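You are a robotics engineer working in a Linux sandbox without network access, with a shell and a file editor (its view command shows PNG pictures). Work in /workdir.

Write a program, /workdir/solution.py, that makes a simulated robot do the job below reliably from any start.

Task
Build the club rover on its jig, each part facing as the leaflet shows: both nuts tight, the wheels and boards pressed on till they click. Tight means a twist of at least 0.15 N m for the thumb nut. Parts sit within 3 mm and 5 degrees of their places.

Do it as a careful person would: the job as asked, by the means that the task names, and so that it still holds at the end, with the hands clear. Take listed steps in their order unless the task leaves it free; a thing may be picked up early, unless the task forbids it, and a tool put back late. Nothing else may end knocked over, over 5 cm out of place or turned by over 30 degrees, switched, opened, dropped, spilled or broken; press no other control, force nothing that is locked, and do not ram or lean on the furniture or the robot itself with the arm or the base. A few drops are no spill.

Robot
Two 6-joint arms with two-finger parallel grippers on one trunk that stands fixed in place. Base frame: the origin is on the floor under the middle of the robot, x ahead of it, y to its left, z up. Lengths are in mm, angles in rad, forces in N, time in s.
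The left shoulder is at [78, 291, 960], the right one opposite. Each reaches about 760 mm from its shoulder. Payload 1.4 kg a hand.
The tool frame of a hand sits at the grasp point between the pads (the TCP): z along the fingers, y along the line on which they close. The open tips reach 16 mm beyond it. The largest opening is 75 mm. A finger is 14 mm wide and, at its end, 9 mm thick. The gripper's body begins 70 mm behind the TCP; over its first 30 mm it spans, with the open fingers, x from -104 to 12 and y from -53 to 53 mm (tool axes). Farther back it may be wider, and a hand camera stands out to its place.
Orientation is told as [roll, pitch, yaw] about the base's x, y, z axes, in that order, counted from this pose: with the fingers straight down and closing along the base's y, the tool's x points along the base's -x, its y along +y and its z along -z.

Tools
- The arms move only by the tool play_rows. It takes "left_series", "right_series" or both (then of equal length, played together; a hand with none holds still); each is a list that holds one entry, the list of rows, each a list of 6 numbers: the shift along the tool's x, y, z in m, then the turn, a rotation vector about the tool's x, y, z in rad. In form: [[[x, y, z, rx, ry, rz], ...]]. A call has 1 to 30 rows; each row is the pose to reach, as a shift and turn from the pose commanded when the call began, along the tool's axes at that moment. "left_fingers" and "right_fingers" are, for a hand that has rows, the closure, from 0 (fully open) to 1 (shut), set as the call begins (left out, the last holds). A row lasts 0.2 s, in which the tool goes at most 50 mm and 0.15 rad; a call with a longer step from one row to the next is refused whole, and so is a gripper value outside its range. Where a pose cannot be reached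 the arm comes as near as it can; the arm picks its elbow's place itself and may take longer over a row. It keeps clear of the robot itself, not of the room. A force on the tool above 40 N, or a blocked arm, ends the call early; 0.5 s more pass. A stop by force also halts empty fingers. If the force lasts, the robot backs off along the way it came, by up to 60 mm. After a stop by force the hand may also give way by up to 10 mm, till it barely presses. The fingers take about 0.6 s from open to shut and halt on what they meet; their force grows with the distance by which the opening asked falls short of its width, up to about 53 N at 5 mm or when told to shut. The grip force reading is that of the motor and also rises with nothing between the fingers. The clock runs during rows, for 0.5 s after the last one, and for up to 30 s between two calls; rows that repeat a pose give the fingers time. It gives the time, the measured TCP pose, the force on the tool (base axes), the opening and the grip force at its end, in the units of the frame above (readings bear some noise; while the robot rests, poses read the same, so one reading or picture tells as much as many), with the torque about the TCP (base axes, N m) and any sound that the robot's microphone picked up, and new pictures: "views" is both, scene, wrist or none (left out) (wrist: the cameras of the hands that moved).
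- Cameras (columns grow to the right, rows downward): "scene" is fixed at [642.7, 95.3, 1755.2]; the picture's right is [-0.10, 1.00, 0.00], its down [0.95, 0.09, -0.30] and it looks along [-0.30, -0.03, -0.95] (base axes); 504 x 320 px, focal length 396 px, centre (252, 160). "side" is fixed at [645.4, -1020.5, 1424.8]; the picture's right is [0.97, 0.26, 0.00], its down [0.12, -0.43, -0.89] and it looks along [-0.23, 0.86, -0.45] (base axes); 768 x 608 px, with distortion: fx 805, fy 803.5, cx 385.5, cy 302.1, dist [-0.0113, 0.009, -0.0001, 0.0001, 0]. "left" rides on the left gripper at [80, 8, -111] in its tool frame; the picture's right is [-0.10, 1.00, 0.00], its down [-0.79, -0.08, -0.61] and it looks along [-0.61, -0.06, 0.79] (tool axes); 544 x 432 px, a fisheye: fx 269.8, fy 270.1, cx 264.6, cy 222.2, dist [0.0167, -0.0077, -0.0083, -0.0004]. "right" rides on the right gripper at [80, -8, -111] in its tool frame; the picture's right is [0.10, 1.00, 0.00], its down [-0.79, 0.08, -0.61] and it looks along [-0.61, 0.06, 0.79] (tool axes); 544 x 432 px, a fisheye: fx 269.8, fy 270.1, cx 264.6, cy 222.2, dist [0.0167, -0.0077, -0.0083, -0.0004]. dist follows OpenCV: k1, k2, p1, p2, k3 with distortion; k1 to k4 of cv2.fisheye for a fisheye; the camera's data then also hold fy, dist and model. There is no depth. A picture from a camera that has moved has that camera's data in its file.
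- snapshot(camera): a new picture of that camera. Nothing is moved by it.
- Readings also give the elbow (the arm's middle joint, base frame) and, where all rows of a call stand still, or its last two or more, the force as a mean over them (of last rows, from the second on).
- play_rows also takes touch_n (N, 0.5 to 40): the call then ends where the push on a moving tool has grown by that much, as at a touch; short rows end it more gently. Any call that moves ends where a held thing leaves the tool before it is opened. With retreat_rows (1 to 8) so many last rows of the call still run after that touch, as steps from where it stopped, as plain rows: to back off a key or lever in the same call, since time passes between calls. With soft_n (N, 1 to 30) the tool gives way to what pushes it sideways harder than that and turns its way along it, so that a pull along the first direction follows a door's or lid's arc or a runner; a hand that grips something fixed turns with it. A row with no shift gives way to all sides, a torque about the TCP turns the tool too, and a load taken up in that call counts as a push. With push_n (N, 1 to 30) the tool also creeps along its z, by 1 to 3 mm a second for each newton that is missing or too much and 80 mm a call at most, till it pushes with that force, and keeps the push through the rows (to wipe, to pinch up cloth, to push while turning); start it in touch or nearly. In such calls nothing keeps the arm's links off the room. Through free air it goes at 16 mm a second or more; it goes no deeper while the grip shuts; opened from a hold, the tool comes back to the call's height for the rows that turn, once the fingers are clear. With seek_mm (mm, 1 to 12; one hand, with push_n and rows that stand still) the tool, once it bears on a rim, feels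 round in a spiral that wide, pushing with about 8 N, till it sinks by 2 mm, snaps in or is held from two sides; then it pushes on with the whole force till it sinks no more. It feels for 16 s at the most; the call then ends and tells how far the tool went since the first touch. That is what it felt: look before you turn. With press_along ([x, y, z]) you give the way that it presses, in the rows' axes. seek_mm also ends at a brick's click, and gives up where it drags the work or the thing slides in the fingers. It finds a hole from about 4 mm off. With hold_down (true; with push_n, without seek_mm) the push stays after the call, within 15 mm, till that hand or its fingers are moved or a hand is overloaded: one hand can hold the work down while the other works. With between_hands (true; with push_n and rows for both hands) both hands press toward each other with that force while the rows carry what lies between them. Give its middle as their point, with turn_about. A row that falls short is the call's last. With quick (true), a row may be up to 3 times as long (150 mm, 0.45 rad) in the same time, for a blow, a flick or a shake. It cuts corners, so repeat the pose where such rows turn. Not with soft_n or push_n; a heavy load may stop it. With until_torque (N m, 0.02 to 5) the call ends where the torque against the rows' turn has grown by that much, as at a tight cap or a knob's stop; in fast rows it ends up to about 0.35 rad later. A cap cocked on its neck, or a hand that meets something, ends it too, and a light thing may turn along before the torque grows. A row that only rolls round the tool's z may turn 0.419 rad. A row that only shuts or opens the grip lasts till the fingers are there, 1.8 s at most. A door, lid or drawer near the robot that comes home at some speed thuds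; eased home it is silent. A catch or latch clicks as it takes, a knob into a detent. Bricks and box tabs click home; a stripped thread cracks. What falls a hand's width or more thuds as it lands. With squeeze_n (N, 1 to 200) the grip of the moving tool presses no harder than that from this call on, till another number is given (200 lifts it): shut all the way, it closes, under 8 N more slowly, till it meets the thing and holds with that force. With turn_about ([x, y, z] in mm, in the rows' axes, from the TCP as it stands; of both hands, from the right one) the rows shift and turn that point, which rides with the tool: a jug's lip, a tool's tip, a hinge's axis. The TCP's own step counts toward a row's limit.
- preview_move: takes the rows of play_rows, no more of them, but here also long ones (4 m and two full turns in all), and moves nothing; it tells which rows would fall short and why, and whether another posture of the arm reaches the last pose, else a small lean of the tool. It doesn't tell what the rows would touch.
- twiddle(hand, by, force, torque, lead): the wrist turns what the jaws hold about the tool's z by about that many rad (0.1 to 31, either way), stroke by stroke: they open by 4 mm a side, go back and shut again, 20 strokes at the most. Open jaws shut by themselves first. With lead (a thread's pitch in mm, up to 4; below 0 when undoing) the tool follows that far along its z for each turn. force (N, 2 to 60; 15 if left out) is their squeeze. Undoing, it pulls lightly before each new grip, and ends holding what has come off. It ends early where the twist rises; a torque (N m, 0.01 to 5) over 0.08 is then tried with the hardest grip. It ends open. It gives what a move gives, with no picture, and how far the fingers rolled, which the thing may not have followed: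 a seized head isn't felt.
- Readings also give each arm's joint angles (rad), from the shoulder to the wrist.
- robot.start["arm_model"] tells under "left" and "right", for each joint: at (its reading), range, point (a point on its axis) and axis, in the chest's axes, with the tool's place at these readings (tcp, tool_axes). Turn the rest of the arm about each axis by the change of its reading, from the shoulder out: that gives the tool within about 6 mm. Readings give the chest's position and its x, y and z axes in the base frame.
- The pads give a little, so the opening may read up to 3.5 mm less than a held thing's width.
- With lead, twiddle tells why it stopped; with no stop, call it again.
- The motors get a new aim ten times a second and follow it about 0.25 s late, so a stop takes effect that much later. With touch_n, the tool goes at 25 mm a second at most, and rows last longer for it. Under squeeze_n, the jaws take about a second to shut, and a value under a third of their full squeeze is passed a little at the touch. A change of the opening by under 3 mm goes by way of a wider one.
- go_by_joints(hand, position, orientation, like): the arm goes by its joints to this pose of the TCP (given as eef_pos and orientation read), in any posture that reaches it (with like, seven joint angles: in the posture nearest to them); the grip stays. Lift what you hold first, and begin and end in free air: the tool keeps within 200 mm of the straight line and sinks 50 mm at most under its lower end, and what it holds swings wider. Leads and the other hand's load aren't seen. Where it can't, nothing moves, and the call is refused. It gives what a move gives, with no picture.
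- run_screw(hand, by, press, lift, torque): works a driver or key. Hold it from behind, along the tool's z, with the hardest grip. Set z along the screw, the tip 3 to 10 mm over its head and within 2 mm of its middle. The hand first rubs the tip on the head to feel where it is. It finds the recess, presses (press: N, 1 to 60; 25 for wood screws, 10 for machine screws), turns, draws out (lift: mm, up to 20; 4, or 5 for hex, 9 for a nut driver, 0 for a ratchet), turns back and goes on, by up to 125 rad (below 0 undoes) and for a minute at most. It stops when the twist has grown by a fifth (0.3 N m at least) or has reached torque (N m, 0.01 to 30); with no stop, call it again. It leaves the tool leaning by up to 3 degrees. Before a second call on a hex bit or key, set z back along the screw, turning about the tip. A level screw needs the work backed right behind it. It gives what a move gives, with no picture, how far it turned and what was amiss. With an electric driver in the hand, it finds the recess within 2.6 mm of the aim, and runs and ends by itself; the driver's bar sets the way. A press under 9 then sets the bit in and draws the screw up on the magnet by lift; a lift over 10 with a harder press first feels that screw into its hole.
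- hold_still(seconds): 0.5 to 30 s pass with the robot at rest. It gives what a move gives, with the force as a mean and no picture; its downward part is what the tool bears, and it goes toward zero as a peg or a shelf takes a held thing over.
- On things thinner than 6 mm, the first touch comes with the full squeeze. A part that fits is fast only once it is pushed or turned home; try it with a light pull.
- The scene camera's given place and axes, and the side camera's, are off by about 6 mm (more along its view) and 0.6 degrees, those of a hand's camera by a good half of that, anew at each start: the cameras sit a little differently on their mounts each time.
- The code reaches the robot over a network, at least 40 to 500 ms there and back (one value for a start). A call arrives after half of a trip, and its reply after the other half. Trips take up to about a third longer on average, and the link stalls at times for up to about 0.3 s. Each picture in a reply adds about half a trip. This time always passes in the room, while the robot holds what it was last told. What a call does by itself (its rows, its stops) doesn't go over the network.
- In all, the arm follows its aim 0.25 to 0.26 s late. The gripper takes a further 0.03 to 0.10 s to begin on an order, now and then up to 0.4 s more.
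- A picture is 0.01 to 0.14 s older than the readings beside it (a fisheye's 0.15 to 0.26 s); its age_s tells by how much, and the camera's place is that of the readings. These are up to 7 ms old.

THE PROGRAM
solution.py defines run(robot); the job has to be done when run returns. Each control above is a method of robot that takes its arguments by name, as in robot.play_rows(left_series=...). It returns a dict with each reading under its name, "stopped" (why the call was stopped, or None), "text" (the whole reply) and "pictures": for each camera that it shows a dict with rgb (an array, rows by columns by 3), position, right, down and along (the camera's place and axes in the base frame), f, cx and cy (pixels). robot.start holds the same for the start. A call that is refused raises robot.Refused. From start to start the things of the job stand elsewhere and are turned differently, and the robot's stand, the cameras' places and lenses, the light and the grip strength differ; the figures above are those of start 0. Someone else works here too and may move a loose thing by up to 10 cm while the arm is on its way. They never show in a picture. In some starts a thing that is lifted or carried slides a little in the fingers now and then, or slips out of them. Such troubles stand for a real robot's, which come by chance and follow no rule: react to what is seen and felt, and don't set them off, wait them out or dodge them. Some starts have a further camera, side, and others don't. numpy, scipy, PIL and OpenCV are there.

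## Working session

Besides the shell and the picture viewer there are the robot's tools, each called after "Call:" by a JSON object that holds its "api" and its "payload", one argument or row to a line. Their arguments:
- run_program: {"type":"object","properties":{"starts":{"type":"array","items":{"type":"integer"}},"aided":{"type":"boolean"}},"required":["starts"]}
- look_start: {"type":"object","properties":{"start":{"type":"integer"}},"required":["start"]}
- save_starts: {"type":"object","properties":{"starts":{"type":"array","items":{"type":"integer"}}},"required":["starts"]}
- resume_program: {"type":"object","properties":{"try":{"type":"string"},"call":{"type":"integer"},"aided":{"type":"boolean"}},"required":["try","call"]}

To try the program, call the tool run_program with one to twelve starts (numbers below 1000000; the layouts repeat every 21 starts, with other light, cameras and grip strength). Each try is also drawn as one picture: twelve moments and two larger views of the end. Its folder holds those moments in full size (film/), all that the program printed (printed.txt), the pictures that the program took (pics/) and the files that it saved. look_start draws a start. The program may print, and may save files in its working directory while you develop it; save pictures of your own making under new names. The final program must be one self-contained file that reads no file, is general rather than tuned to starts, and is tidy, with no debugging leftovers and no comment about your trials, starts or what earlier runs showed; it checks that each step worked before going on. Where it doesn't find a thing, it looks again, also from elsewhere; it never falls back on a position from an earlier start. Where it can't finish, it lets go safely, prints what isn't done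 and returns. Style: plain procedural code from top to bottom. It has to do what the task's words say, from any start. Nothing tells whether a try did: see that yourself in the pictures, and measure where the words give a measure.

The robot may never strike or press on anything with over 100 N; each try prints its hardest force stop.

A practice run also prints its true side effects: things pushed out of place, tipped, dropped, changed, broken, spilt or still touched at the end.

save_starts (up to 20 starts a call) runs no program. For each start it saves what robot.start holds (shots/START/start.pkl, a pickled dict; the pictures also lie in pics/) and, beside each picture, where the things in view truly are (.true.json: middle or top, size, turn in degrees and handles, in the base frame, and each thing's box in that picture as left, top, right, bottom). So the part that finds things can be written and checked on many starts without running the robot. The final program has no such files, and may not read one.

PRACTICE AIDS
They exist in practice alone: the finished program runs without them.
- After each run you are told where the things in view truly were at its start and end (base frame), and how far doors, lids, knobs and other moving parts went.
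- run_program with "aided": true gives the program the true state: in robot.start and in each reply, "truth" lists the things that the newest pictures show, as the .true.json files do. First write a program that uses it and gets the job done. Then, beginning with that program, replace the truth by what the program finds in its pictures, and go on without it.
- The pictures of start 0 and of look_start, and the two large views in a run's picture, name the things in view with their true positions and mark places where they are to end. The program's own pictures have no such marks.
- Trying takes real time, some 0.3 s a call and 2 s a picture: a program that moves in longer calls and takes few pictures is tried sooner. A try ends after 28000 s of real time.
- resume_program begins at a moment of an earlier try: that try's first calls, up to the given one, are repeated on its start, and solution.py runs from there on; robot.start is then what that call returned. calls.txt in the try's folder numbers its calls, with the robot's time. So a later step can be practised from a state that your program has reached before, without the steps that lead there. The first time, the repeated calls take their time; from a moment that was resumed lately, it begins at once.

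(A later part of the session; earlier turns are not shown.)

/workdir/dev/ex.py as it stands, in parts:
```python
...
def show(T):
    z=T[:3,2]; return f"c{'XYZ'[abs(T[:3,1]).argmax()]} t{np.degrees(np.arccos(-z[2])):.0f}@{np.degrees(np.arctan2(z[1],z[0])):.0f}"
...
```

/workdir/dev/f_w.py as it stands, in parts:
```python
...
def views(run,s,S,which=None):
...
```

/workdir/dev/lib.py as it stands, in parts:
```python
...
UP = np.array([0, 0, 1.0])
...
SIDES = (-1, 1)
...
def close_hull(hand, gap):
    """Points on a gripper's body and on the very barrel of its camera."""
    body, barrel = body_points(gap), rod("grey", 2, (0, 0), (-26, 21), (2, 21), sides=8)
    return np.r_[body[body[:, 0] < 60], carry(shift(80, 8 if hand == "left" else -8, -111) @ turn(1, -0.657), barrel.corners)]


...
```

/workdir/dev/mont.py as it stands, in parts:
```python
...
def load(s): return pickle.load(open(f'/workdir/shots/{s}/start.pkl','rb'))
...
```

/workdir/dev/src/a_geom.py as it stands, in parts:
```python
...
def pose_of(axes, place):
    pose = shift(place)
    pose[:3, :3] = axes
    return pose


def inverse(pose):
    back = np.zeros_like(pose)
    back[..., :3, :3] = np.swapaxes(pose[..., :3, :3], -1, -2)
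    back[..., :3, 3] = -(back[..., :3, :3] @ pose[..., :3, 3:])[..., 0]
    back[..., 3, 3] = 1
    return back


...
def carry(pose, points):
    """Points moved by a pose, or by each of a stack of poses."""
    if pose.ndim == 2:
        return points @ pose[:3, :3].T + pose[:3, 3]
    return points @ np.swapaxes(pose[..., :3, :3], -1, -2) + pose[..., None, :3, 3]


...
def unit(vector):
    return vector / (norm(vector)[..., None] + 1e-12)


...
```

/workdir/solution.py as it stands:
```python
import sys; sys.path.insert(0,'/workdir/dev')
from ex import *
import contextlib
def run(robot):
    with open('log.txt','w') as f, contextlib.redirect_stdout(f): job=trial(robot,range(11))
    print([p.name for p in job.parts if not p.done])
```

View /workdir/v/a.png

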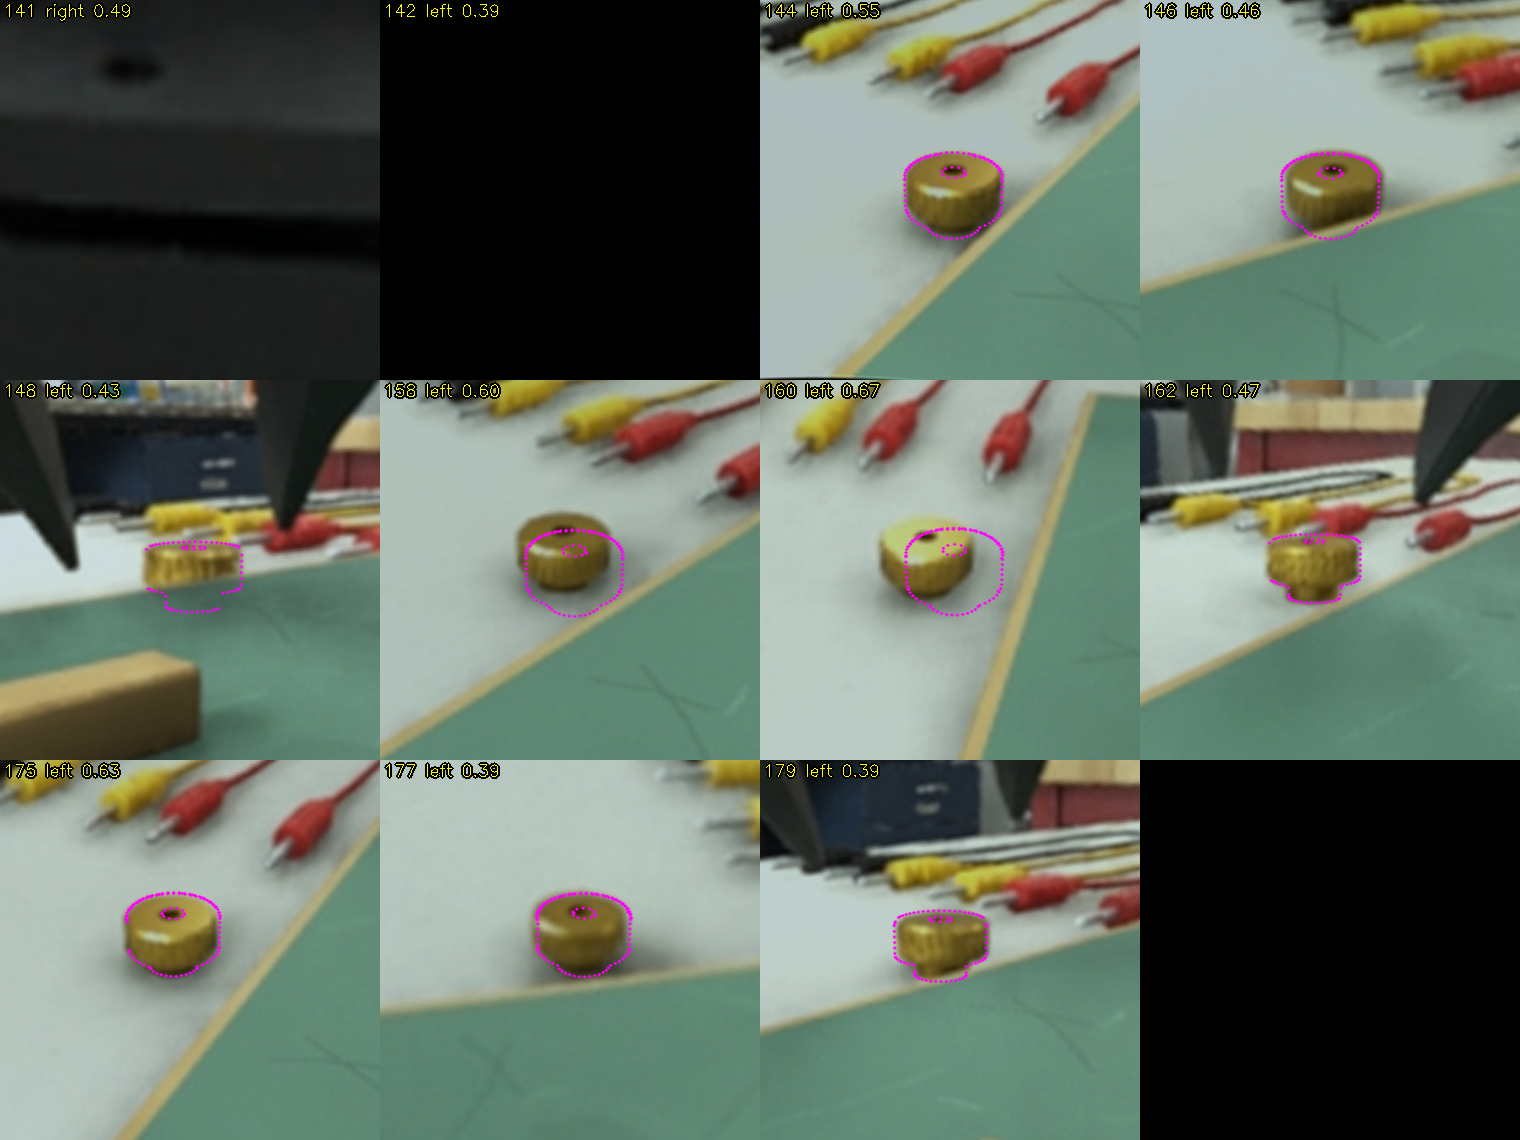

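```bash
cd /workdir/dev; export OMP_NUM_THREADS=1 OPENBLAS_NUM_THREADS=1; cat > t32.py <<'E'
from ex import *
r=sys.argv[1]; T=pickle.load(open(f'/workdir/runs/{r}/trace.pkl','rb')); V=pickle.load(open(f'/workdir/runs/{r}/views.pkl','rb'))
for i,e in enumerate(T):
    if e.who.startswith('stay<close_on') and int(sys.argv[2])<e.n<int(sys.argv[3]):
        v=[v for v in V if v.call<e.n][-1]; N=v.parts[int(sys.argv[4])][1]; A=T[i-1].actual
        h=unit(A[:3,2]*(1,1,0)); F=pose_of(np.array([h,np.cross(UP,h),UP]).T,N[:3,3])
        print(e.n,show(A),'gap',e.gap,'q',e.q.round(2),'nut',N[:3,3].round(1))
        for s in SIDES: print('   pad',s,[carry(inverse(F)@A,np.array([x,s*11.3,16])).round(1) for x in (7,-7)])
        print('   cam low',carry(A,close_hull(e.hand,38))[:,2].min().round(1))
E
python3 t32.py 046_start237 140 215 4; python3 t32.py 045_start234 140 175 4;  grep -A34 -m1 "## right wheel" ../runs/046_start237/log.txt | cut -c1-200
```

```text
152 cY t53@135 gap 0.2 q [-0.11  1.42  0.61  0.12 -0.08 -0.27] nut [-376.7   12.   746.4]
   pad -1 [array([ -1.4, -12.3,   0.9]), array([ 6.7, -9.1, 11.8])]
   pad 1 [array([-4.5,  9.7, -3.3]), array([ 3.6, 12.9,  7.7])]
   cam low 751.9
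168 cX t55@129 gap 35.3 q [-0.11  1.51  0.45  0.14  0.01  0.19] nut [-385.2   17.2  746.5]
   pad -1 [array([ -1.2, -10.1,   2.7]), array([  6.6, -12.4,  14.1])]
   pad 1 [array([ 0.9, 12.2,  5.9]), array([ 8.8,  9.8, 17.2])]
   cam low 752.4
185 cY t53@133 gap 0.0 q [-0.09  1.5   0.48  0.16 -0.04 -0.3 ] nut [-385.3   16.   746.7]
   pad -1 [array([ -3. , -12.9,   0.9]), array([ 5. , -9. , 11.7])]
   pad 1 [array([-6.8,  8.8, -4.2]), array([ 1.3, 12.7,  6.6])]
   cam low 752.1
201 cX t57@127 gap 0.0 q [-0.11  1.52  0.45  0.15  0.04  0.38] nut [-390.4   19.4  746.5]
   pad -1 [array([-0.4, -7.9,  1.7]), array([  6.8, -12.5,  12.8])]
   pad 1 [array([ 3.6, 13.4,  7.9]), array([10.9,  8.8, 19. ])]
   cam low 753.4
160 cX t51@125 gap 21.8 q [-0.08  1.49  0.44  0.38  0.11  0.08] nut [-356.7  -10.6  756.6]
   pad -1 [array([  0.9, -11.4,  -2.4]), array([  9.7, -11.6,   8.5])]
   pad 1 [array([ 1. , 11.1, -2.1]), array([ 9.9, 11. ,  8.7])]
   cam low 766.8
## right wheel right 56 cY t15@-172 cY t21@-136 1.4 t 949.6
 refit 0.69 [0.94 0.69 1.92] True [-0.   0.1  0.4 -0.1  0.4  0.1] close [ 0.6  0.6 -1.9] gap 54.4 56
 grip 0.64 205 [-2.  -0.1  0.5 -0.3  1.  -0.2]
 watch 310 0.1 [ 0.4  0.7 -0.5] grip 0.62 341 [ 1.9 -0.1 -1.7 -0.1 -0.8 -0.1]
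  hover [11.9  1.   4.4 -0.2 -0.5 -0.4]  [5.7 0.1 3.8]  [5.6 0.1 3.7]  [ 5.3 -0.4  3.6]  [ 5.4 -0.2  3.4]  [5.8 0.2 3.7]  False
 grip 0.58 300 [-1.   0.1  0.3  0.1  0.4 -0.4]
  hover [ 6.3 -0.2  3.7  0.1  0.7  0.1]  [5.1 0.2 4.2]  [5.4 0.  3.5]  [ 5.4 -0.3  3.5]  [ 5.4 -0.1  3.2]  [5.6 0.3 3.4]  False
 grip 0.58 301 [-0.2  0.   0.2  0.1  0.3  0.1]
  hover [ 6.9 -0.6  3.7 -0.3  0.7  0.2]  [ 5.5 -0.6  4. ]  [ 5.8 -0.7  3.5]  [ 5.7 -0.8  3.4]  [ 5.8 -0.5  3.2]  [ 5.9 -0.3  3.2]  False
 grip 0.58 307 [-0.   0.  -0.1 -0.   0.3  0.1]
  hover [ 7.3 -0.4  3.7 -0.   0.7  0. ]  [ 6.  -0.9  3.3]  [ 6.  -0.9  3.5]  [ 6.  -0.9  3.3]  [ 6.2 -1.   2.8]  [6.3 0.4 3.4]  False
 grip 0.6 309 [-0.1  0.   0.  -0.2  0.1 -0.1]
  hover [ 7.4  0.1  4.1 -0.4  0.6  0.1]  [ 5.3 -1.8  4.1]  [ 5.6 -1.6  3.9]  [ 5.6 -1.6  3.4]  [ 5.6 -1.4  3.3]  [ 5.7 -0.9  3.7]  False
 grip 0.59 307 [ 0.1  0.  -0.   0.   0.3 -0.1]
  hover [ 7.1 -0.6  4.1 -0.2  0.8  0. ]  [ 5.9 -1.4  3.8]  [ 6.3 -0.4  3.9]  [ 5.5 -2.3  3.6]  [ 6.3 -0.5  3.5]  [ 6.3 -0.2  3.6]  False
 grip 0.61 312 [-0.  -0.  -0.   0.1  0.1  0.2]
  hover [ 7.5 -1.4  3.8 -0.   0.9  0. ]  [ 5.3 -2.8  3.8]  [ 6.3 -0.7  3.7]  [ 5.6 -1.8  3.4]  [ 5.9 -0.6  3.3]  [ 5.9 -0.2  3.3]  False
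 grip 0.59 320 [ 0.  -0.  -0.3 -0.   0.7  0.3]
  hover [ 7.7 -0.4  3.4 -0.5  0.5  0.2]  [6.4 0.2 3.5]  [ 7.1 -0.4  2.8]  [ 7.2 -2.   2.4]  [6.2 0.2 3.2]  [6.2 0.2 3.3]  False
the right wheel does not go in; trying again
 grip 0.71 212 [-1.2  0.1  1.3 -0.2 -0.6  0.1]
 closely right wheel [130. -90. 778.] [0.76 1.92 1.77]
## right wheel right 56 cY t26@-138 cY t29@-151 1.2 t 1175.8
 refit 0.73 [1.   0.75 1.99] True [-0.2  0.2 -0.   0.   0.  -0.1] close [ 0.3  0.3 -0. ] gap 52.8 56
 grip 0.58 184 [-1.1 -0.1  0.5 -0.4  1.   0.1]
 watch 310 0.7 [ 0.4  0.7 -0.5] grip 0.6 342 [ 1.2 -0.1 -1.3 -0.8 -0.7  0.1]
  hover [10.2 -0.1 -0.9 -0.1 -0.2 -0. ]  [5.6 0.7 2.7]  [5.7 0.6 1.1]  [ 5.6 -0.1  1.3]  [5.7 0.6 0.8]  [6.4 2.2 4.7]  False
 grip 0.6 347 [-0.7  0.2  0.7 -0.4  0.6  0.4]
  hover [7.7 1.5 4.  0.4 0.2 0.3]  [ 5.1 -0.   1.7]  [ 5.2 -0.   1.2]  [ 5.1 -0.7  0.9]  [ 6.4  1.6 -0.3]  [ 4.8 -0.4  1.9]  False
 grip 0.62 345 [-0.1  0.   0.2 -0.2 -0.   0.1]
  hover [ 9.1  0.2  2.6 -0.1  0.2 -0.1]  [5.1 0.  3.6]  [5.3 0.  2.4]  [ 5.3 -0.5  1.3]  [ 5.1  0.2 -0.7]  [5.2 0.2 1.7]  True
  push 2.0 [-1.7 -1.  -0.1] >> 595 ['heard: snap']   push 3.5 [-2.5 -0.1  0.3] snap
 END 0.66 [0.5 1.1 0.8] chassis [-0.3 -0.2  0.3] ['snap']
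CKPT 8 601 t 1269.2
 closely controller [ 177. -163.  757.] [0.5  2.07 3.28]
```

```bash
cd /workdir/dev; grep -A34 -m1 "## right wheel right 56" ../runs/046_start246/log.txt | cut -c1-200
```

```text
## right wheel right 56 cY t9@119 cZ t45@90 2.7 t 1393.1
 refit 0.74 [1.   0.79 2.23] True [ 0.1 -0.1  0.1  0.  -0.   0.1] close [-0.3  0.1 -0.3] gap 54.7 56
 grip 0.71 173 [-0.5  0.3  0.8  0.1  1.1 -0.2]
 watch 310 0.0 [ 0.6  0.3 -0.7] grip 0.66 370 [ 0.2 -1.2  1.   0.3  0.1 -0.2]
  hover [ 9.5 -1.5 -4.3 -0.3  0.2  0.1]  [1.7 0.9 0. ]  True
  push 2.0 [ 1.1  1.2 -0.2]  push 3.5 [-0.1  1.6  0.2]  push 5.0 [-1.3  1.7  1. ]  push 7.0 [-2.9  2.4  1.4]
 [anew 0.31 0.47 383 [-1.84  3.41  2.73 -0.01 -0.    0.02]] [anew 0.3 0.31 1289 [-2.79  2.   -0.11  0.    0.    0.  ]] grip 0.44 331 [-1.5  1.8  1.6 -0.7  2.3 -0.4]
 [anew 0.31 0.31 1283 [-1.75  1.42 -0.2   0.    0.    0.  ]] grip 0.59 371 [-2.   0.8  1.8 -0.4 -1.5 -0.4]
  hover [11.8  1.   2.8  0.1 -0.6 -0.2]  [8.9 2.1 1.5]  [9.  1.9 1.4]  [8.8 0.6 1.9]  [8.7 0.5 0.7]  [8.6 0.1 3.1]  False
 [anew 0.31 0.31 1280 [-1.61  1.59  0.11  0.    0.    0.  ]] grip 0.5 353 [ 1.2 -0.7 -1.3  0.4  0.4  0.1]
  hover [ 9.1 -2.1 -2.6 -0.3  0.3  0.1]  [ 6.  -1.8 -0.8]  [ 6.1 -2.2 -0.4]  [ 6.4 -2.1 -0.2]  [6.4 0.9 0.2]  [6.5 0.3 2.5]  False
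 [anew 0.31 0.31 1278 [-1.83  1.22 -0.02  0.    0.    0.  ]] grip 0.54 369 [ 0.6 -0.4 -0.6  0.2  0.4  0.6]
  hover [10.1  0.4  0.4  0.   0.   0.2]  [ 5.5 -1.4 -6.6]  [ 5.8 -1.4 -6.1]  [ 5.8 -2.6 -5.5]  [ 5.7 -1.8 -4.2]  [ 5.5 -0.9 -2.4]  False
 [anew 0.31 0.31 1287 [-1.59  1.19 -0.27  0.    0.    0.  ]] grip 0.56 325 [ 0.4  0.2 -0.8 -0.2 -0.8 -0.4]
  hover [ 8.5  1.3  0.1  0.1 -0.1  0.1]  [ 4.9 -1.8 -5.6]  [ 4.9 -1.6 -4.5]  [ 4.8 -2.2 -4. ]  [ 4.7 -1.  -0.8]  [ 4.9 -0.5  0.7]  False
 [anew 0.31 0.31 1277 [-1.69  1.15 -0.11  0.    0.    0.  ]] grip 0.59 356 [ 0.  -0.1 -0.2  0.1 -0.4  0.2]
  hover [11.  -0.7 -0.7  0.   0.1 -0. ]  [ 4.7 -0.1 -3.6]  [ 4.9  0.2 -2.7]  [ 4.8 -0.5 -2.2]  [ 4.9 -0.9  0.6]  [5.1 2.3 0.7]  False
 [anew 0.31 0.31 1276 [-0.98  0.65 -0.07  0.    0.    0.  ]] grip 0.62 357 [-0.2  0.1  0.  -0.1 -0.2 -0.2]
  hover [ 8.  -3.1 -6.2 -0.3  0.4 -0.1]  [ 5.1 -3.7 -3.5]  [ 5.2 -0.3  3.9]  [5.3 0.6 3.3]  [5.3 0.3 2.3]  [5.1 1.7 1.4]  False
 grip 0.65 394 [ 0.2 -0.3 -0.1  0.   0.3  0.6]
  hover [10.6  2.7 -0.6  0.  -0.1  0.1]  [ 4.  -0.1 -6.1]  [ 4.6 -0.2 -4.6]  [ 4.7 -1.7 -4.4]  [ 4.4 -0.9 -2.6]  [ 4.6 -0.9 -2.2]  False
the right wheel does not go in; trying again
 grip 0.73 225 [ 0.6  0.1 -1.  -0.1 -0.7  0.3]
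 closely right wheel [-120. -100.  778.] [0.73 1.72 8.49]
## right wheel right 56 cY t6@90 cZ t45@91 2.9 t 1634.7
 refit 0.67 [1.   0.79 2.09] True [ 0.3  0.1 -0.5 -0.  -0.  -0.1] close [-0.   0.4 -0.4] gap 54.7 56
 grip 0.7 166 [ 4.7  0.3  1.6 -0.1  1.2  0.1]
 watch 310 0.3 [ 0.8 -0.3 -0.5] grip 0.68 323 [ 0.8 -0.9 -0.4  0.1 -0.1  0.2]
  hover [ 9.3 -1.6 -3.4 -0.5  0.4  0.1]  [ 3.5 -1.4 -3.5]  [ 3.7 -1.7 -2.3]  [ 3.7 -1.7 -1.9]  [3.7 5.3 7.2]  [3.7 4.5 4.8]  True
  push 2.0 [1.8 0.7 2.4] >> 721 ['heard: snap']   push 3.5 [-5.4  1.1  0.9] snap
 END 0.76 [0.1 0.7 2.6] chassis [ 0.5 -1.   0.6] ['snap']
CKPT 8 727 t 1703.4
 closely controller [ 168. -169.  756.] [0.5  2.47 2.41]
## controller right 52.0 cX t12@131 cY t5@180 6.3 t 1714.7
 refit 0.52 [1.  0.6 1.9] True [ 0.1  0.1 -0.3  0.4  0.   0.2] close [-0.4  0.  -0.9] gap 50.7 52.0
```

```bash
cd /workdir/dev; ls; wc -l src/*.py; cat mksol.py; cat build.py
```

```text
W.pkl
__pycache__
a.txt
b.txt
ba.pkl
ba.py
ba2.pkl
ba2.py
build.py
c2.py
cam.py
ch.pkl
crop.py
dv.py
e1.py
e2.py
e3.py
e4.py
e5.py
e6.py
e_tmp.py
ed.py
ex.py
f_ch.py
f_g.py
f_g2.py
f_g3.py
f_k.py
f_m.py
f_p.py
f_w.py
f_w2.py
full.py
j_plan_push.bak
kin.py
leaf.pkl
lg.sh
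lib.py
mfit.py
mkposes.py
mksol.py
mont.py
o1.py
o2.py
pl.py
sm.py
src
st.py
sub.py
t1.py
t10.py
t11.py
t12.py
t13.py
t14.py
t15.py
t16.py
t17.py
t18.py
t2.py
t20.py
t21.py
t22.py
t23.py
t24.py
t25.py
t26.py
t27.py
t28.py
t29.py
t3.py
t30.py
t31.py
t32.py
t4.py
t5.py
t6.py
t7.py
t8.py
t9.py
t_cal.py
t_cal2.py
t_dir.py
t_jig.py
t_m.py
t_reach.py
t_x.py
tab.py
tr.py
tri.py
vis.py
vw.py
xp.py
   201 src/a_geom.py
   108 src/b_solid.py
    76 src/c_models.py
   190 src/c_parts.py
    72 src/d_track.py
   194 src/e_calib.py
    81 src/g_clear.py
   269 src/h_move.py
    86 src/i_find.py
   319 src/i_search.py
   243 src/j_plan.py
   352 src/k_handle.py
    70 src/l_turn.py
   115 src/m_main.py
  2376 total
import glob,re
s=''.join(open(f).read() for f in sorted(glob.glob('/workdir/dev/src/*.py')))
open('/workdir/solution.py','w').write(''.join(l for l in s.splitlines(True) if not l.rstrip().endswith('#dbg')))
import glob
open('/workdir/dev/lib.py','w').write(''.join(open(f).read() for f in sorted(glob.glob('/workdir/dev/src/*.py'))))
```

```bash
cd /workdir/dev; cat src/k_handle.py
```

```text
# ---------------------------------------------------------------- picking up and laying down

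def between_pads(grasp, tool):
    """The pose that a part takes in the hand: the pads set its side and two of its angles."""
    step = to_step(inverse(grasp) @ tool) * (1, 0, 1, 0, 1, 0)
    return inverse(grasp @ from_step(step))


def close_on(job, arm, part, move):
    """Brings the open fingers from their standoff round the part and shuts them. Gives the part's pose in the hand."""
    goal = part.pose @ move.grasp
    creep(job, arm, goal @ shift(0, 0, -14))
    hover(job, arm, goal, 1.1, 4)
    tool = inverse(part.pose) @ actual(job, arm)
    print(" close", rel(actual(job, arm), goal)[:3], end=" ")  #dbg
    stay(job, arm, 3 if move.true is None else 7, 0, squeeze_n=200 if move.true is None else 20)
    print("gap", arm.gap, move.width)  #dbg
    true = move.true or move
    if not true.width - 5 < arm.gap < move.width + 2.5:
        raise Trouble(f"the {part.name} is not between the fingers")
    turned = np.clip((move.width - arm.gap) / max(move.width - true.width, 1), 0, 1)
    return between_pads(between(move.grasp, true.grasp, 11)[int(10 * turned)], tool)


def confirm_place(job, arm, part):
    """Looks whether the part still lies where the hand is about to reach for it, and how exactly."""
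    view = hands_seen_from(job, look(job, arm))
    found = refit_lying(job, part, part.pose, [view] + part.views[:2])
    in_sight, edges, colour = presence(job, part, found.pose, view)
    print(" refit", round(found.score, 2), np.round([in_sight, edges, colour], 2), view.sure, rel(found.pose, part.pose), end="")  #dbg
    if in_sight > 0.5 and view.sure and (edges < 0.2 and colour < 0.8 or edges < 0.36 and edges * colour < 0.15):
        raise Trouble(f"the {part.name} is not where it was")
    if edges > 0.2:
        part.pose = found.pose


def pick(job, part, move):
    arm = move.arm
    print("##", part.name, arm.hand, move.width, show(move.start @ move.grasp), f"LOOSE {move.spare:.1f}" if move.true else show(move.goal @ move.grasp) if hasattr(move, "goal") else "LIFT", round(move.cost, 1), "t", job.robot.last["time_s"])  #dbg
    part.pose = move.start
    travel_to(job, arm, part.pose @ move.grasp @ shift(0, 0, -STANDOFF), opening_for(move.width))
    confirm_place(job, arm, part)
    arm.grip = close_on(job, arm, part, move)
    arm.held, arm.width, part.origin = part, (move.true or move).width, part.pose
    lose_sight_of(part)
    if way_to_go(job, part) is None:
        glide(job, arm, shift(0, 0, 25) @ commanded(job, arm), 12)


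def check_grip(job, arm, views, askew=False):
    if arm.gap < arm.width - 6:
        raise Trouble(f"the {arm.held.name} has slipped out")
    found = refit_widely(job, arm.held, arm.held.pose, views, 4, 0.2) if askew else refit_held(job, arm, views)
    grip = inverse(actual(job, arm)) @ found.pose
    print(" grip", round(found.score, 2), found.count, rel(grip, arm.grip))  #dbg
    if found.score * found.count > 8:
        arm.grip, arm.held.pose = grip, found.pose


def hand_over(job, giver, move):
    """Holds the part out for the other hand, which takes it with the grasp of `move`."""
    part, taker = giver.held, move.arm
    park(job, taker)
    travel_to(job, giver, move.start @ inverse(giver.grip))
    check_grip(job, giver, [look(job, giver)])
    travel_to(job, taker, part.pose @ move.grasp @ shift(0, 0, -STANDOFF - 15), opening_for(move.width))
    for back in (STANDOFF, 24):
        creep(job, taker, part.pose @ move.grasp @ shift(0, 0, -back))
        found = refit_widely(job, part, part.pose, [hands_seen_from(job, look(job, taker))], 5, 0.04)
        print(" offered", round(found.score, 2), found.count, rel(found.pose, part.pose))  #dbg
        if found.score < 0.25:
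            raise Trouble(f"the {taker.hand} hand does not see the {part.name} in the other")
        giver.grip, part.pose = inverse(actual(job, giver)) @ found.pose, found.pose
    taker.grip = close_on(job, taker, part, move)
    taker.held, taker.width = part, move.width
    release(job, giver, 8)
    park(job, giver)
    check_grip(job, taker, [look(job, taker)])


def relax(job, arm):
    """Takes the load off the hand where it stands."""
    play(job, arm, np.linspace(aimed(arm), arm.q + arm.lead, 4)[1:])


def release(job, arm, most=26):
    """Opens the fingers, as far as there is room, and draws them back."""
    part, arm.held = arm.held, None
    tool, heights = actual(job, arm), height_map(job, [part])[0]
    room = [clearance(heights, tool, pad_points(arm.gap + more)) for more in range(0, most + 2, 2)]
    more = max(8, 2 * np.argmin(np.r_[room, -99] > min(room[0], 1) - 0.5) - 4)
    stay(job, arm, 3, min(75, arm.gap + more))
    for back in (12, STANDOFF):
        with suppress(Trouble):
            creep(job, arm, tool @ shift(0, 0, -back))
    return part


def lay_down(job, arm, pose):
    travel_to(job, arm, shift(0, 0, 20) @ pose @ inverse(arm.grip))
    check_grip(job, arm, [look(job, arm)])
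    for height in (7, -0.5):
        creep(job, arm, shift(0, 0, height) @ pose @ inverse(arm.grip))
    arm.held.pose = pose
    lose_sight_of(release(job, arm, 16))


def put_aside(job, arm):
    """Lays the held part down on the mat as the grip allows, if possible so that it can go straight on to its place from there."""
    part, maps = arm.held, height_map(job, [arm.held])
    held = Record(poses=inverse(arm.grip)[None], widths=np.array([arm.gap + 1]).round(), costs=np.zeros(1))
    as_it_lay = pose_of(part.origin[:3, :3], -part.origin[:3, :3] @ part.kind.middle)
    as_it_lay[2, 3] += MAT - carry(as_it_lay, part.kind.shape.corners)[:, 2].min()
    stops = [(shift(*spot, 0) @ turn(2, yaw) @ as_it_lay, 9) for spot in free_spots(job, part, maps) for yaw in np.arange(12) * np.pi / 6]
    stops += set_downs(job, part, maps)
    options = {}
    for pose, risk in stops:
        for lift in (0, 3):
            cost, poses = grasp_costs(job, arm, held, shift(0, 0, lift) @ pose @ part.kind.turns, maps)
            options.setdefault(risk, []).extend([(risk + cost[0] + lift, poses[0])] * int(np.isfinite(cost[0])))
    grasps = some_grasps(grasps_for(part.kind), thinned(grasps_for(part.kind).costs, 500))
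    to_go = next(for_both_arms(job, seat_costs, part, grasps, maps))

    def whole_cost(option):
        takes = next(for_both_arms(job, grasp_costs, grasps, option[1] @ part.kind.turns[::3], maps))
        return option[0] + min((takes + to_go).min(), 10 + 8 * np.isinf(takes).all() - 8 * np.isfinite(takes).mean())
    cheapest = [option for alike in options.values() for option in sorted(alike, key=lambda option: option[0])[:12]]
    lay_down(job, arm, min(cheapest, key=whole_cost, default=(0, part.origin))[1])


def watch(job, arm, part):
    """The other hand's view of a part from the side while this hand works there, or None."""
    other, tool = job.arms[OTHER[arm.hand]], actual(job, arm)
    target = carry(part.pose, part.kind.middle)
    q, sights, fars = viewpoints(job, other, target, (180, 220, 260, 310, 370))
    free = np.flatnonzero(arms_apart(job, other, q, arm.q) > 48)
    q, sights, fars = q[free], sights[free], fars[free]
    own = unit(target - (tool @ mount_pose(arm))[:3, 3])
    scene = [(gripper(arm.gap), tool)] + known_parts(job, part)
    spots = carry(part.pose, part.kind.shape.corners[::len(part.kind.shape.corners) // 7]) * 0.9 + 0.1 * target
    hidden = np.mean([cast(scene, shift(spot), -sights)[0] < 500 for spot in spots], 0)
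    cost = fars / 150 - 1.5 * norm(np.cross(sights, own)) + 0.15 * norm(q - other.q) + 2 * hidden + 3 * np.abs(sights[:, 2] + 0.6)
    for index in np.argsort(cost)[:6]:
        if route(job, other, q[index]) is not None:
            print(" watch", fars[index], round(hidden[index], 1), sights[index].round(1), end="")  #dbg
            return look_from(job, other, q[index])
    return None


# ---------------------------------------------------------------- putting in

MOST_LEAD = 70.0
FEELING_SPOTS = np.array([(radius * np.cos(2.4 * n), radius * np.sin(2.4 * n)) for n, radius in enumerate((0, 1.2, 1.2, 1.4, 1.6, 1.8))])


def way_left(job, arm, seat):
    """How far the held part still is from its seat, along its way in."""
    return (job.chassis @ seat - arm.held.pose)[:3, 3] @ arm.held.way


def on_way(job, arm, seat, left):
    """The tool's pose when the held part is still `left` mm from its seat, which is given in the chassis' frame."""
    return shift(-arm.held.way * left) @ job.chassis @ seat @ inverse(arm.grip)


def press(job, arm, tools, forces):
    """Plays tool poses while the soft joints press the held part on with these forces."""
    part = arm.held
    q = joints_for(job, arm, np.array(tools))
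    give = [force_offset(job, arm, q[-1], carry(part.pose, part.plug), force) for force in np.eye(3)]
    return play(job, arm, q + arm.lead + np.array(forces) @ give)


def is_in(job, arm, seat):
    return clicked(job) or way_left(job, arm, seat) < arm.held.stroke - arm.held.drop - arm.held.sink


def corner_first(job, arm, seat):
    """Dips one corner of the held part into its bay, slides it into the bay's corner and levels it there."""
    part, maps = arm.held, height_map(job, [arm.held])
    at_rim, options = on_way(job, arm, seat, part.stroke - part.drop), []
    for toward in np.array([(x, y, 0) for x in SIDES for y in SIDES[part.kind is MOTOR:]]):
        low = (at_rim @ arm.grip)[:3, 3] + (toward - UP) * part.foot
        slant = np.array([0, 0, 0, -0.065 * toward[1], 0.13 * toward[0], 0])
        deepest = shift(low - 3 * UP) @ from_step(slant) @ shift(-low) @ at_rim
        room = np.minimum([clearance(maps[1], deepest, pad_points(arm.gap)), clearance(maps[1], deepest, body_points(arm.gap)) - 4,
                           solve(job, arm, shift(7 * UP + 4 * toward) @ deepest)[1] * 60], 3)
        options.append((norm(low - at_rim[:3, 3]) / 30 - room.min() - 0.2 * room.sum(), toward, low, slant))
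    _, toward, low, slant = min(options, key=lambda option: option[0])

    def tool(offset, share=1.0):
        return shift(low + offset) @ from_step(share * slant) @ shift(-low) @ at_rim
    start, end = -toward * (2.5, 3.5, 0), 4 * toward
    hover(job, arm, tool(start + 4 * UP), (1.2, 1.8, 2), 3, arm.grip)
    print("  hover", toward[:2], rel(part.pose, tool(start + 4 * UP) @ arm.grip)[:3], end="")  #dbg
    offsets = np.r_[np.linspace(start + 4 * UP, start - 3 * UP, 6)[1:], np.linspace(start, end, 7)[1:] - 3 * UP]
    tools = [tool(offset) for offset in offsets] + [tool(end - (4 - share) * UP, share) for share in np.linspace(1, 0, 7)[1:]]
    press(job, arm, tools, np.outer([0, 0, 0, 0.8, 1.6] + [2] * 12, -UP))
    print(" level", rel(part.pose, job.chassis @ seat)[:3], end="")  #dbg
    there = (part.pose - at_rim @ arm.grip)[:3, 3] * (1, 1, 0) - 0.5 * toward
    press(job, arm, [tool(offset - 5.5 * UP, 0) for offset in np.linspace(end, there, 4)[1:]], [-2 * UP] * 3)
    print(" end", rel(part.pose, job.chassis @ seat), is_in(job, arm, seat))  #dbg
    return is_in(job, arm, seat)


def feel_in(job, arm, seat, aside):
    """Sets the held part on the rim of its place, a little `aside`, and feels about, pressing lightly, until it slips in."""
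    part = arm.held
    rim, level = part.stroke - part.drop, part.way == 0
    aim = shift(aside @ np.eye(3)[level]) @ seat
    hover(job, arm, on_way(job, arm, aim, rim + 3), np.where(level, 0.7, 1.5), 4, arm.grip @ shift(part.plug))
    print("  hover", rel(part.pose, job.chassis @ seat), end="")  #dbg
    press(job, arm, [on_way(job, arm, aim, rim + left) for left in (2, 1, 0, -1, -2, -3, -3)], np.outer((0, 0, 0, 0, 0.5, 1, 1.6), part.way))
    lead, drag = np.zeros(3), 2.0
    for spot in FEELING_SPOTS[:5] @ np.eye(3)[level] + carry(job.chassis @ seat, part.plug):
        print(" ", rel(part.pose, job.chassis @ seat)[:3], end="")  #dbg
        if is_in(job, arm, seat):
            break
        way = unit((spot - carry(part.pose, part.plug)) * level)
        leads = np.linspace(lead, spot - carry(job.chassis @ seat, part.plug) + drag * way, 5)[1:]
        press(job, arm, [shift(step) @ on_way(job, arm, seat, rim - 3) for step in leads], [1.3 * part.way] * 4)
        lead, drag = leads[-1], np.clip(drag + 0.7 * (spot - carry(part.pose, part.plug)) @ way, 0.5, 5)
    print(" ", is_in(job, arm, seat))  #dbg
    return is_in(job, arm, seat)


def push_home(job, arm, seat):
    """Presses the held part home; a part that should click is pressed harder until it does. Tells whether it is home."""
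    part = arm.held
    yielding = force_offset(job, arm, arm.q, carry(part.pose, part.plug), part.way)
    most = MOST_LEAD / apart(actual(job, arm), true_tool(job, arm, arm.q + yielding))[0]
    for force in np.unique(np.minimum(part.forces, most)):
        if clicked(job):
            break
        aside = (part.pose - job.chassis @ seat)[:3, 3] * (part.way == 0)
        goal = shift(0.7 * aside) @ on_way(job, arm, seat, -part.drop if part.clicks else 0)
        press(job, arm, [goal] * 3, np.outer((0.7, 0.85, 1), force * part.way))
        print("  push", round(force, 1), rel(part.pose, job.chassis @ seat)[:3], *job.heard, end="")  #dbg
    print()  #dbg
    return clicked(job) or not part.clicks


def clicked(job):
    """Whether the last thing heard since the part came to its place was a click rather than a coming off."""
    sounds = [sound for sound in job.heard if sound in ("snap", "click", "pop")]
    return bool(sounds) and sounds[-1] != "pop"


def measure(job, arm, watched):
    """Looks at the held part and the chassis with both hands' cameras."""
    views = [look(job, arm)] + ([hands_seen_from(job, look(job, job.arms[OTHER[arm.hand]]))] if watched else [])
    refit_chassis(job, views)
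    if arm.held is not None:
        check_grip(job, arm, views)
    return views


def off_home(job, part):
    """How far a part is from its place along its way in and across it, and by how many degrees it is turned."""
    homes = job.chassis @ part.home @ part.kind.turns
    angle = apart(homes, part.pose)[1].min()
    if part.kind.round_about is not None:
        angle = np.degrees(np.arccos(min(homes[0, :3, part.kind.round_about] @ part.pose[:3, part.kind.round_about], 1)))
    left = (homes[0] - part.pose)[:3, 3]
    return left @ part.way, norm(left * (part.way == 0)), angle


def way_to_go(job, part):
    """For a nut on its stud, a wheel on its shaft or a board in its socket, the way that is left. Else None."""
    along, across, angle = off_home(job, part)
    engaged = (part.clicks or part.kind is NUT) and -3 < along < part.stroke - 1.5 and across < 2.5 and angle < 8
    return along if engaged else None


def put_in(job, arm, goal):
    """Brings the held part into its place, lets go and looks where it has come to rest."""
    part, seat, views = arm.held, inverse(job.chassis) @ goal, []
    job.heard = []
    if way_to_go(job, part) is None:
        travel_to(job, arm, on_way(job, arm, seat, part.stroke - part.drop + 8))
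        views = [look(job, arm)]
        check_grip(job, arm, views)
        views += [view for view in [watch(job, arm, part)] if view]
        refit_chassis(job, views)
        check_grip(job, arm, views)
        for attempt, aside in enumerate(FEELING_SPOTS[[0, 0, 1, 2, 3, 0, 4, 5]]):
            if attempt:
                creep(job, arm, on_way(job, arm, seat, part.stroke - part.drop + 7))
                measure(job, arm, len(views) > 1)
            if corner_first(job, arm, seat) if part.foot else feel_in(job, arm, seat, aside):
                if push_home(job, arm, seat):
                    break
                relax(job, arm)
                measure(job, arm, len(views) > 1)
                if (way_to_go(job, part) or 9) < 3.5:
                    break
        else:
            creep(job, arm, on_way(job, arm, seat, part.stroke - part.drop + 9))
            raise Trouble(f"the {part.name} does not go in")
    else:
        push_home(job, arm, seat)
    relax(job, arm)
    release(job, arm)
    part.pose = job.chassis @ shift(-part.way * 5 * (part.kind is NUT)) @ pose_of(seat[:3, :3], part.home[:3, 3])
    if part.kind is CLAMP:
        homes = job.chassis @ part.home @ part.kind.turns
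        part.pose = homes[apart(homes, part.pose)[1].argmin()]
    part.fast = clicked(job)
    check_place(job, part, measure(job, arm, len(views) > 1))


def check_place(job, part, views):
    """Finds a part at or near its place and notes whether it is done."""
    found = refit(job, part, part.pose, views)
    part.pose = found.pose
    lose_sight_of(part)
    along, across, angle = off_home(job, part)
    print(" END", round(found.score, 2), np.round([along, across, angle], 1), "chassis", rel(job.chassis @ shift(0, 0, DECK), shift(0, 0, DECK))[[0, 1, 5]], job.heard)  #dbg
    part.plain = found.score > 0.3 and way_to_go(job, part) is not None
    if part.clicks:
        part.done = part.fast
    else:
        part.done = (part.fast or part.kind is not NUT) and found.score > 0.25 and abs(along) < 2 and across < 2.6 and angle < 4.5
    if part.done and part.clicks:
        part.pose = job.chassis @ part.home


def fetch(job, part, move):
    """Takes a part from an awkward place to the open mat."""
    if move is None:
        raise Trouble(f"no hand can get at the {part.name}")
    pick(job, part, move)
    check_grip(job, move.arm, [look(job, move.arm)], askew=move.true is not None)
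    put_aside(job, move.arm)


def move_part(job, part):
    """Takes a part to its place, or to where it can be grasped better."""
    move = plan_move(job, part)
    if move is None:
        return fetch(job, part, plan_fetch(job, part))
    pick(job, part, move)
    if move.taker is not None:
        print("## over to", move.taker.width, show(move.taker.start @ move.taker.grasp), show(move.taker.goal @ move.taker.grasp))  #dbg
        hand_over(job, move.arm, move.taker)
        move = move.taker
    if move.final:
        put_in(job, move.arm, move.goal)
    else:
        lay_down(job, move.arm, move.goal)
```

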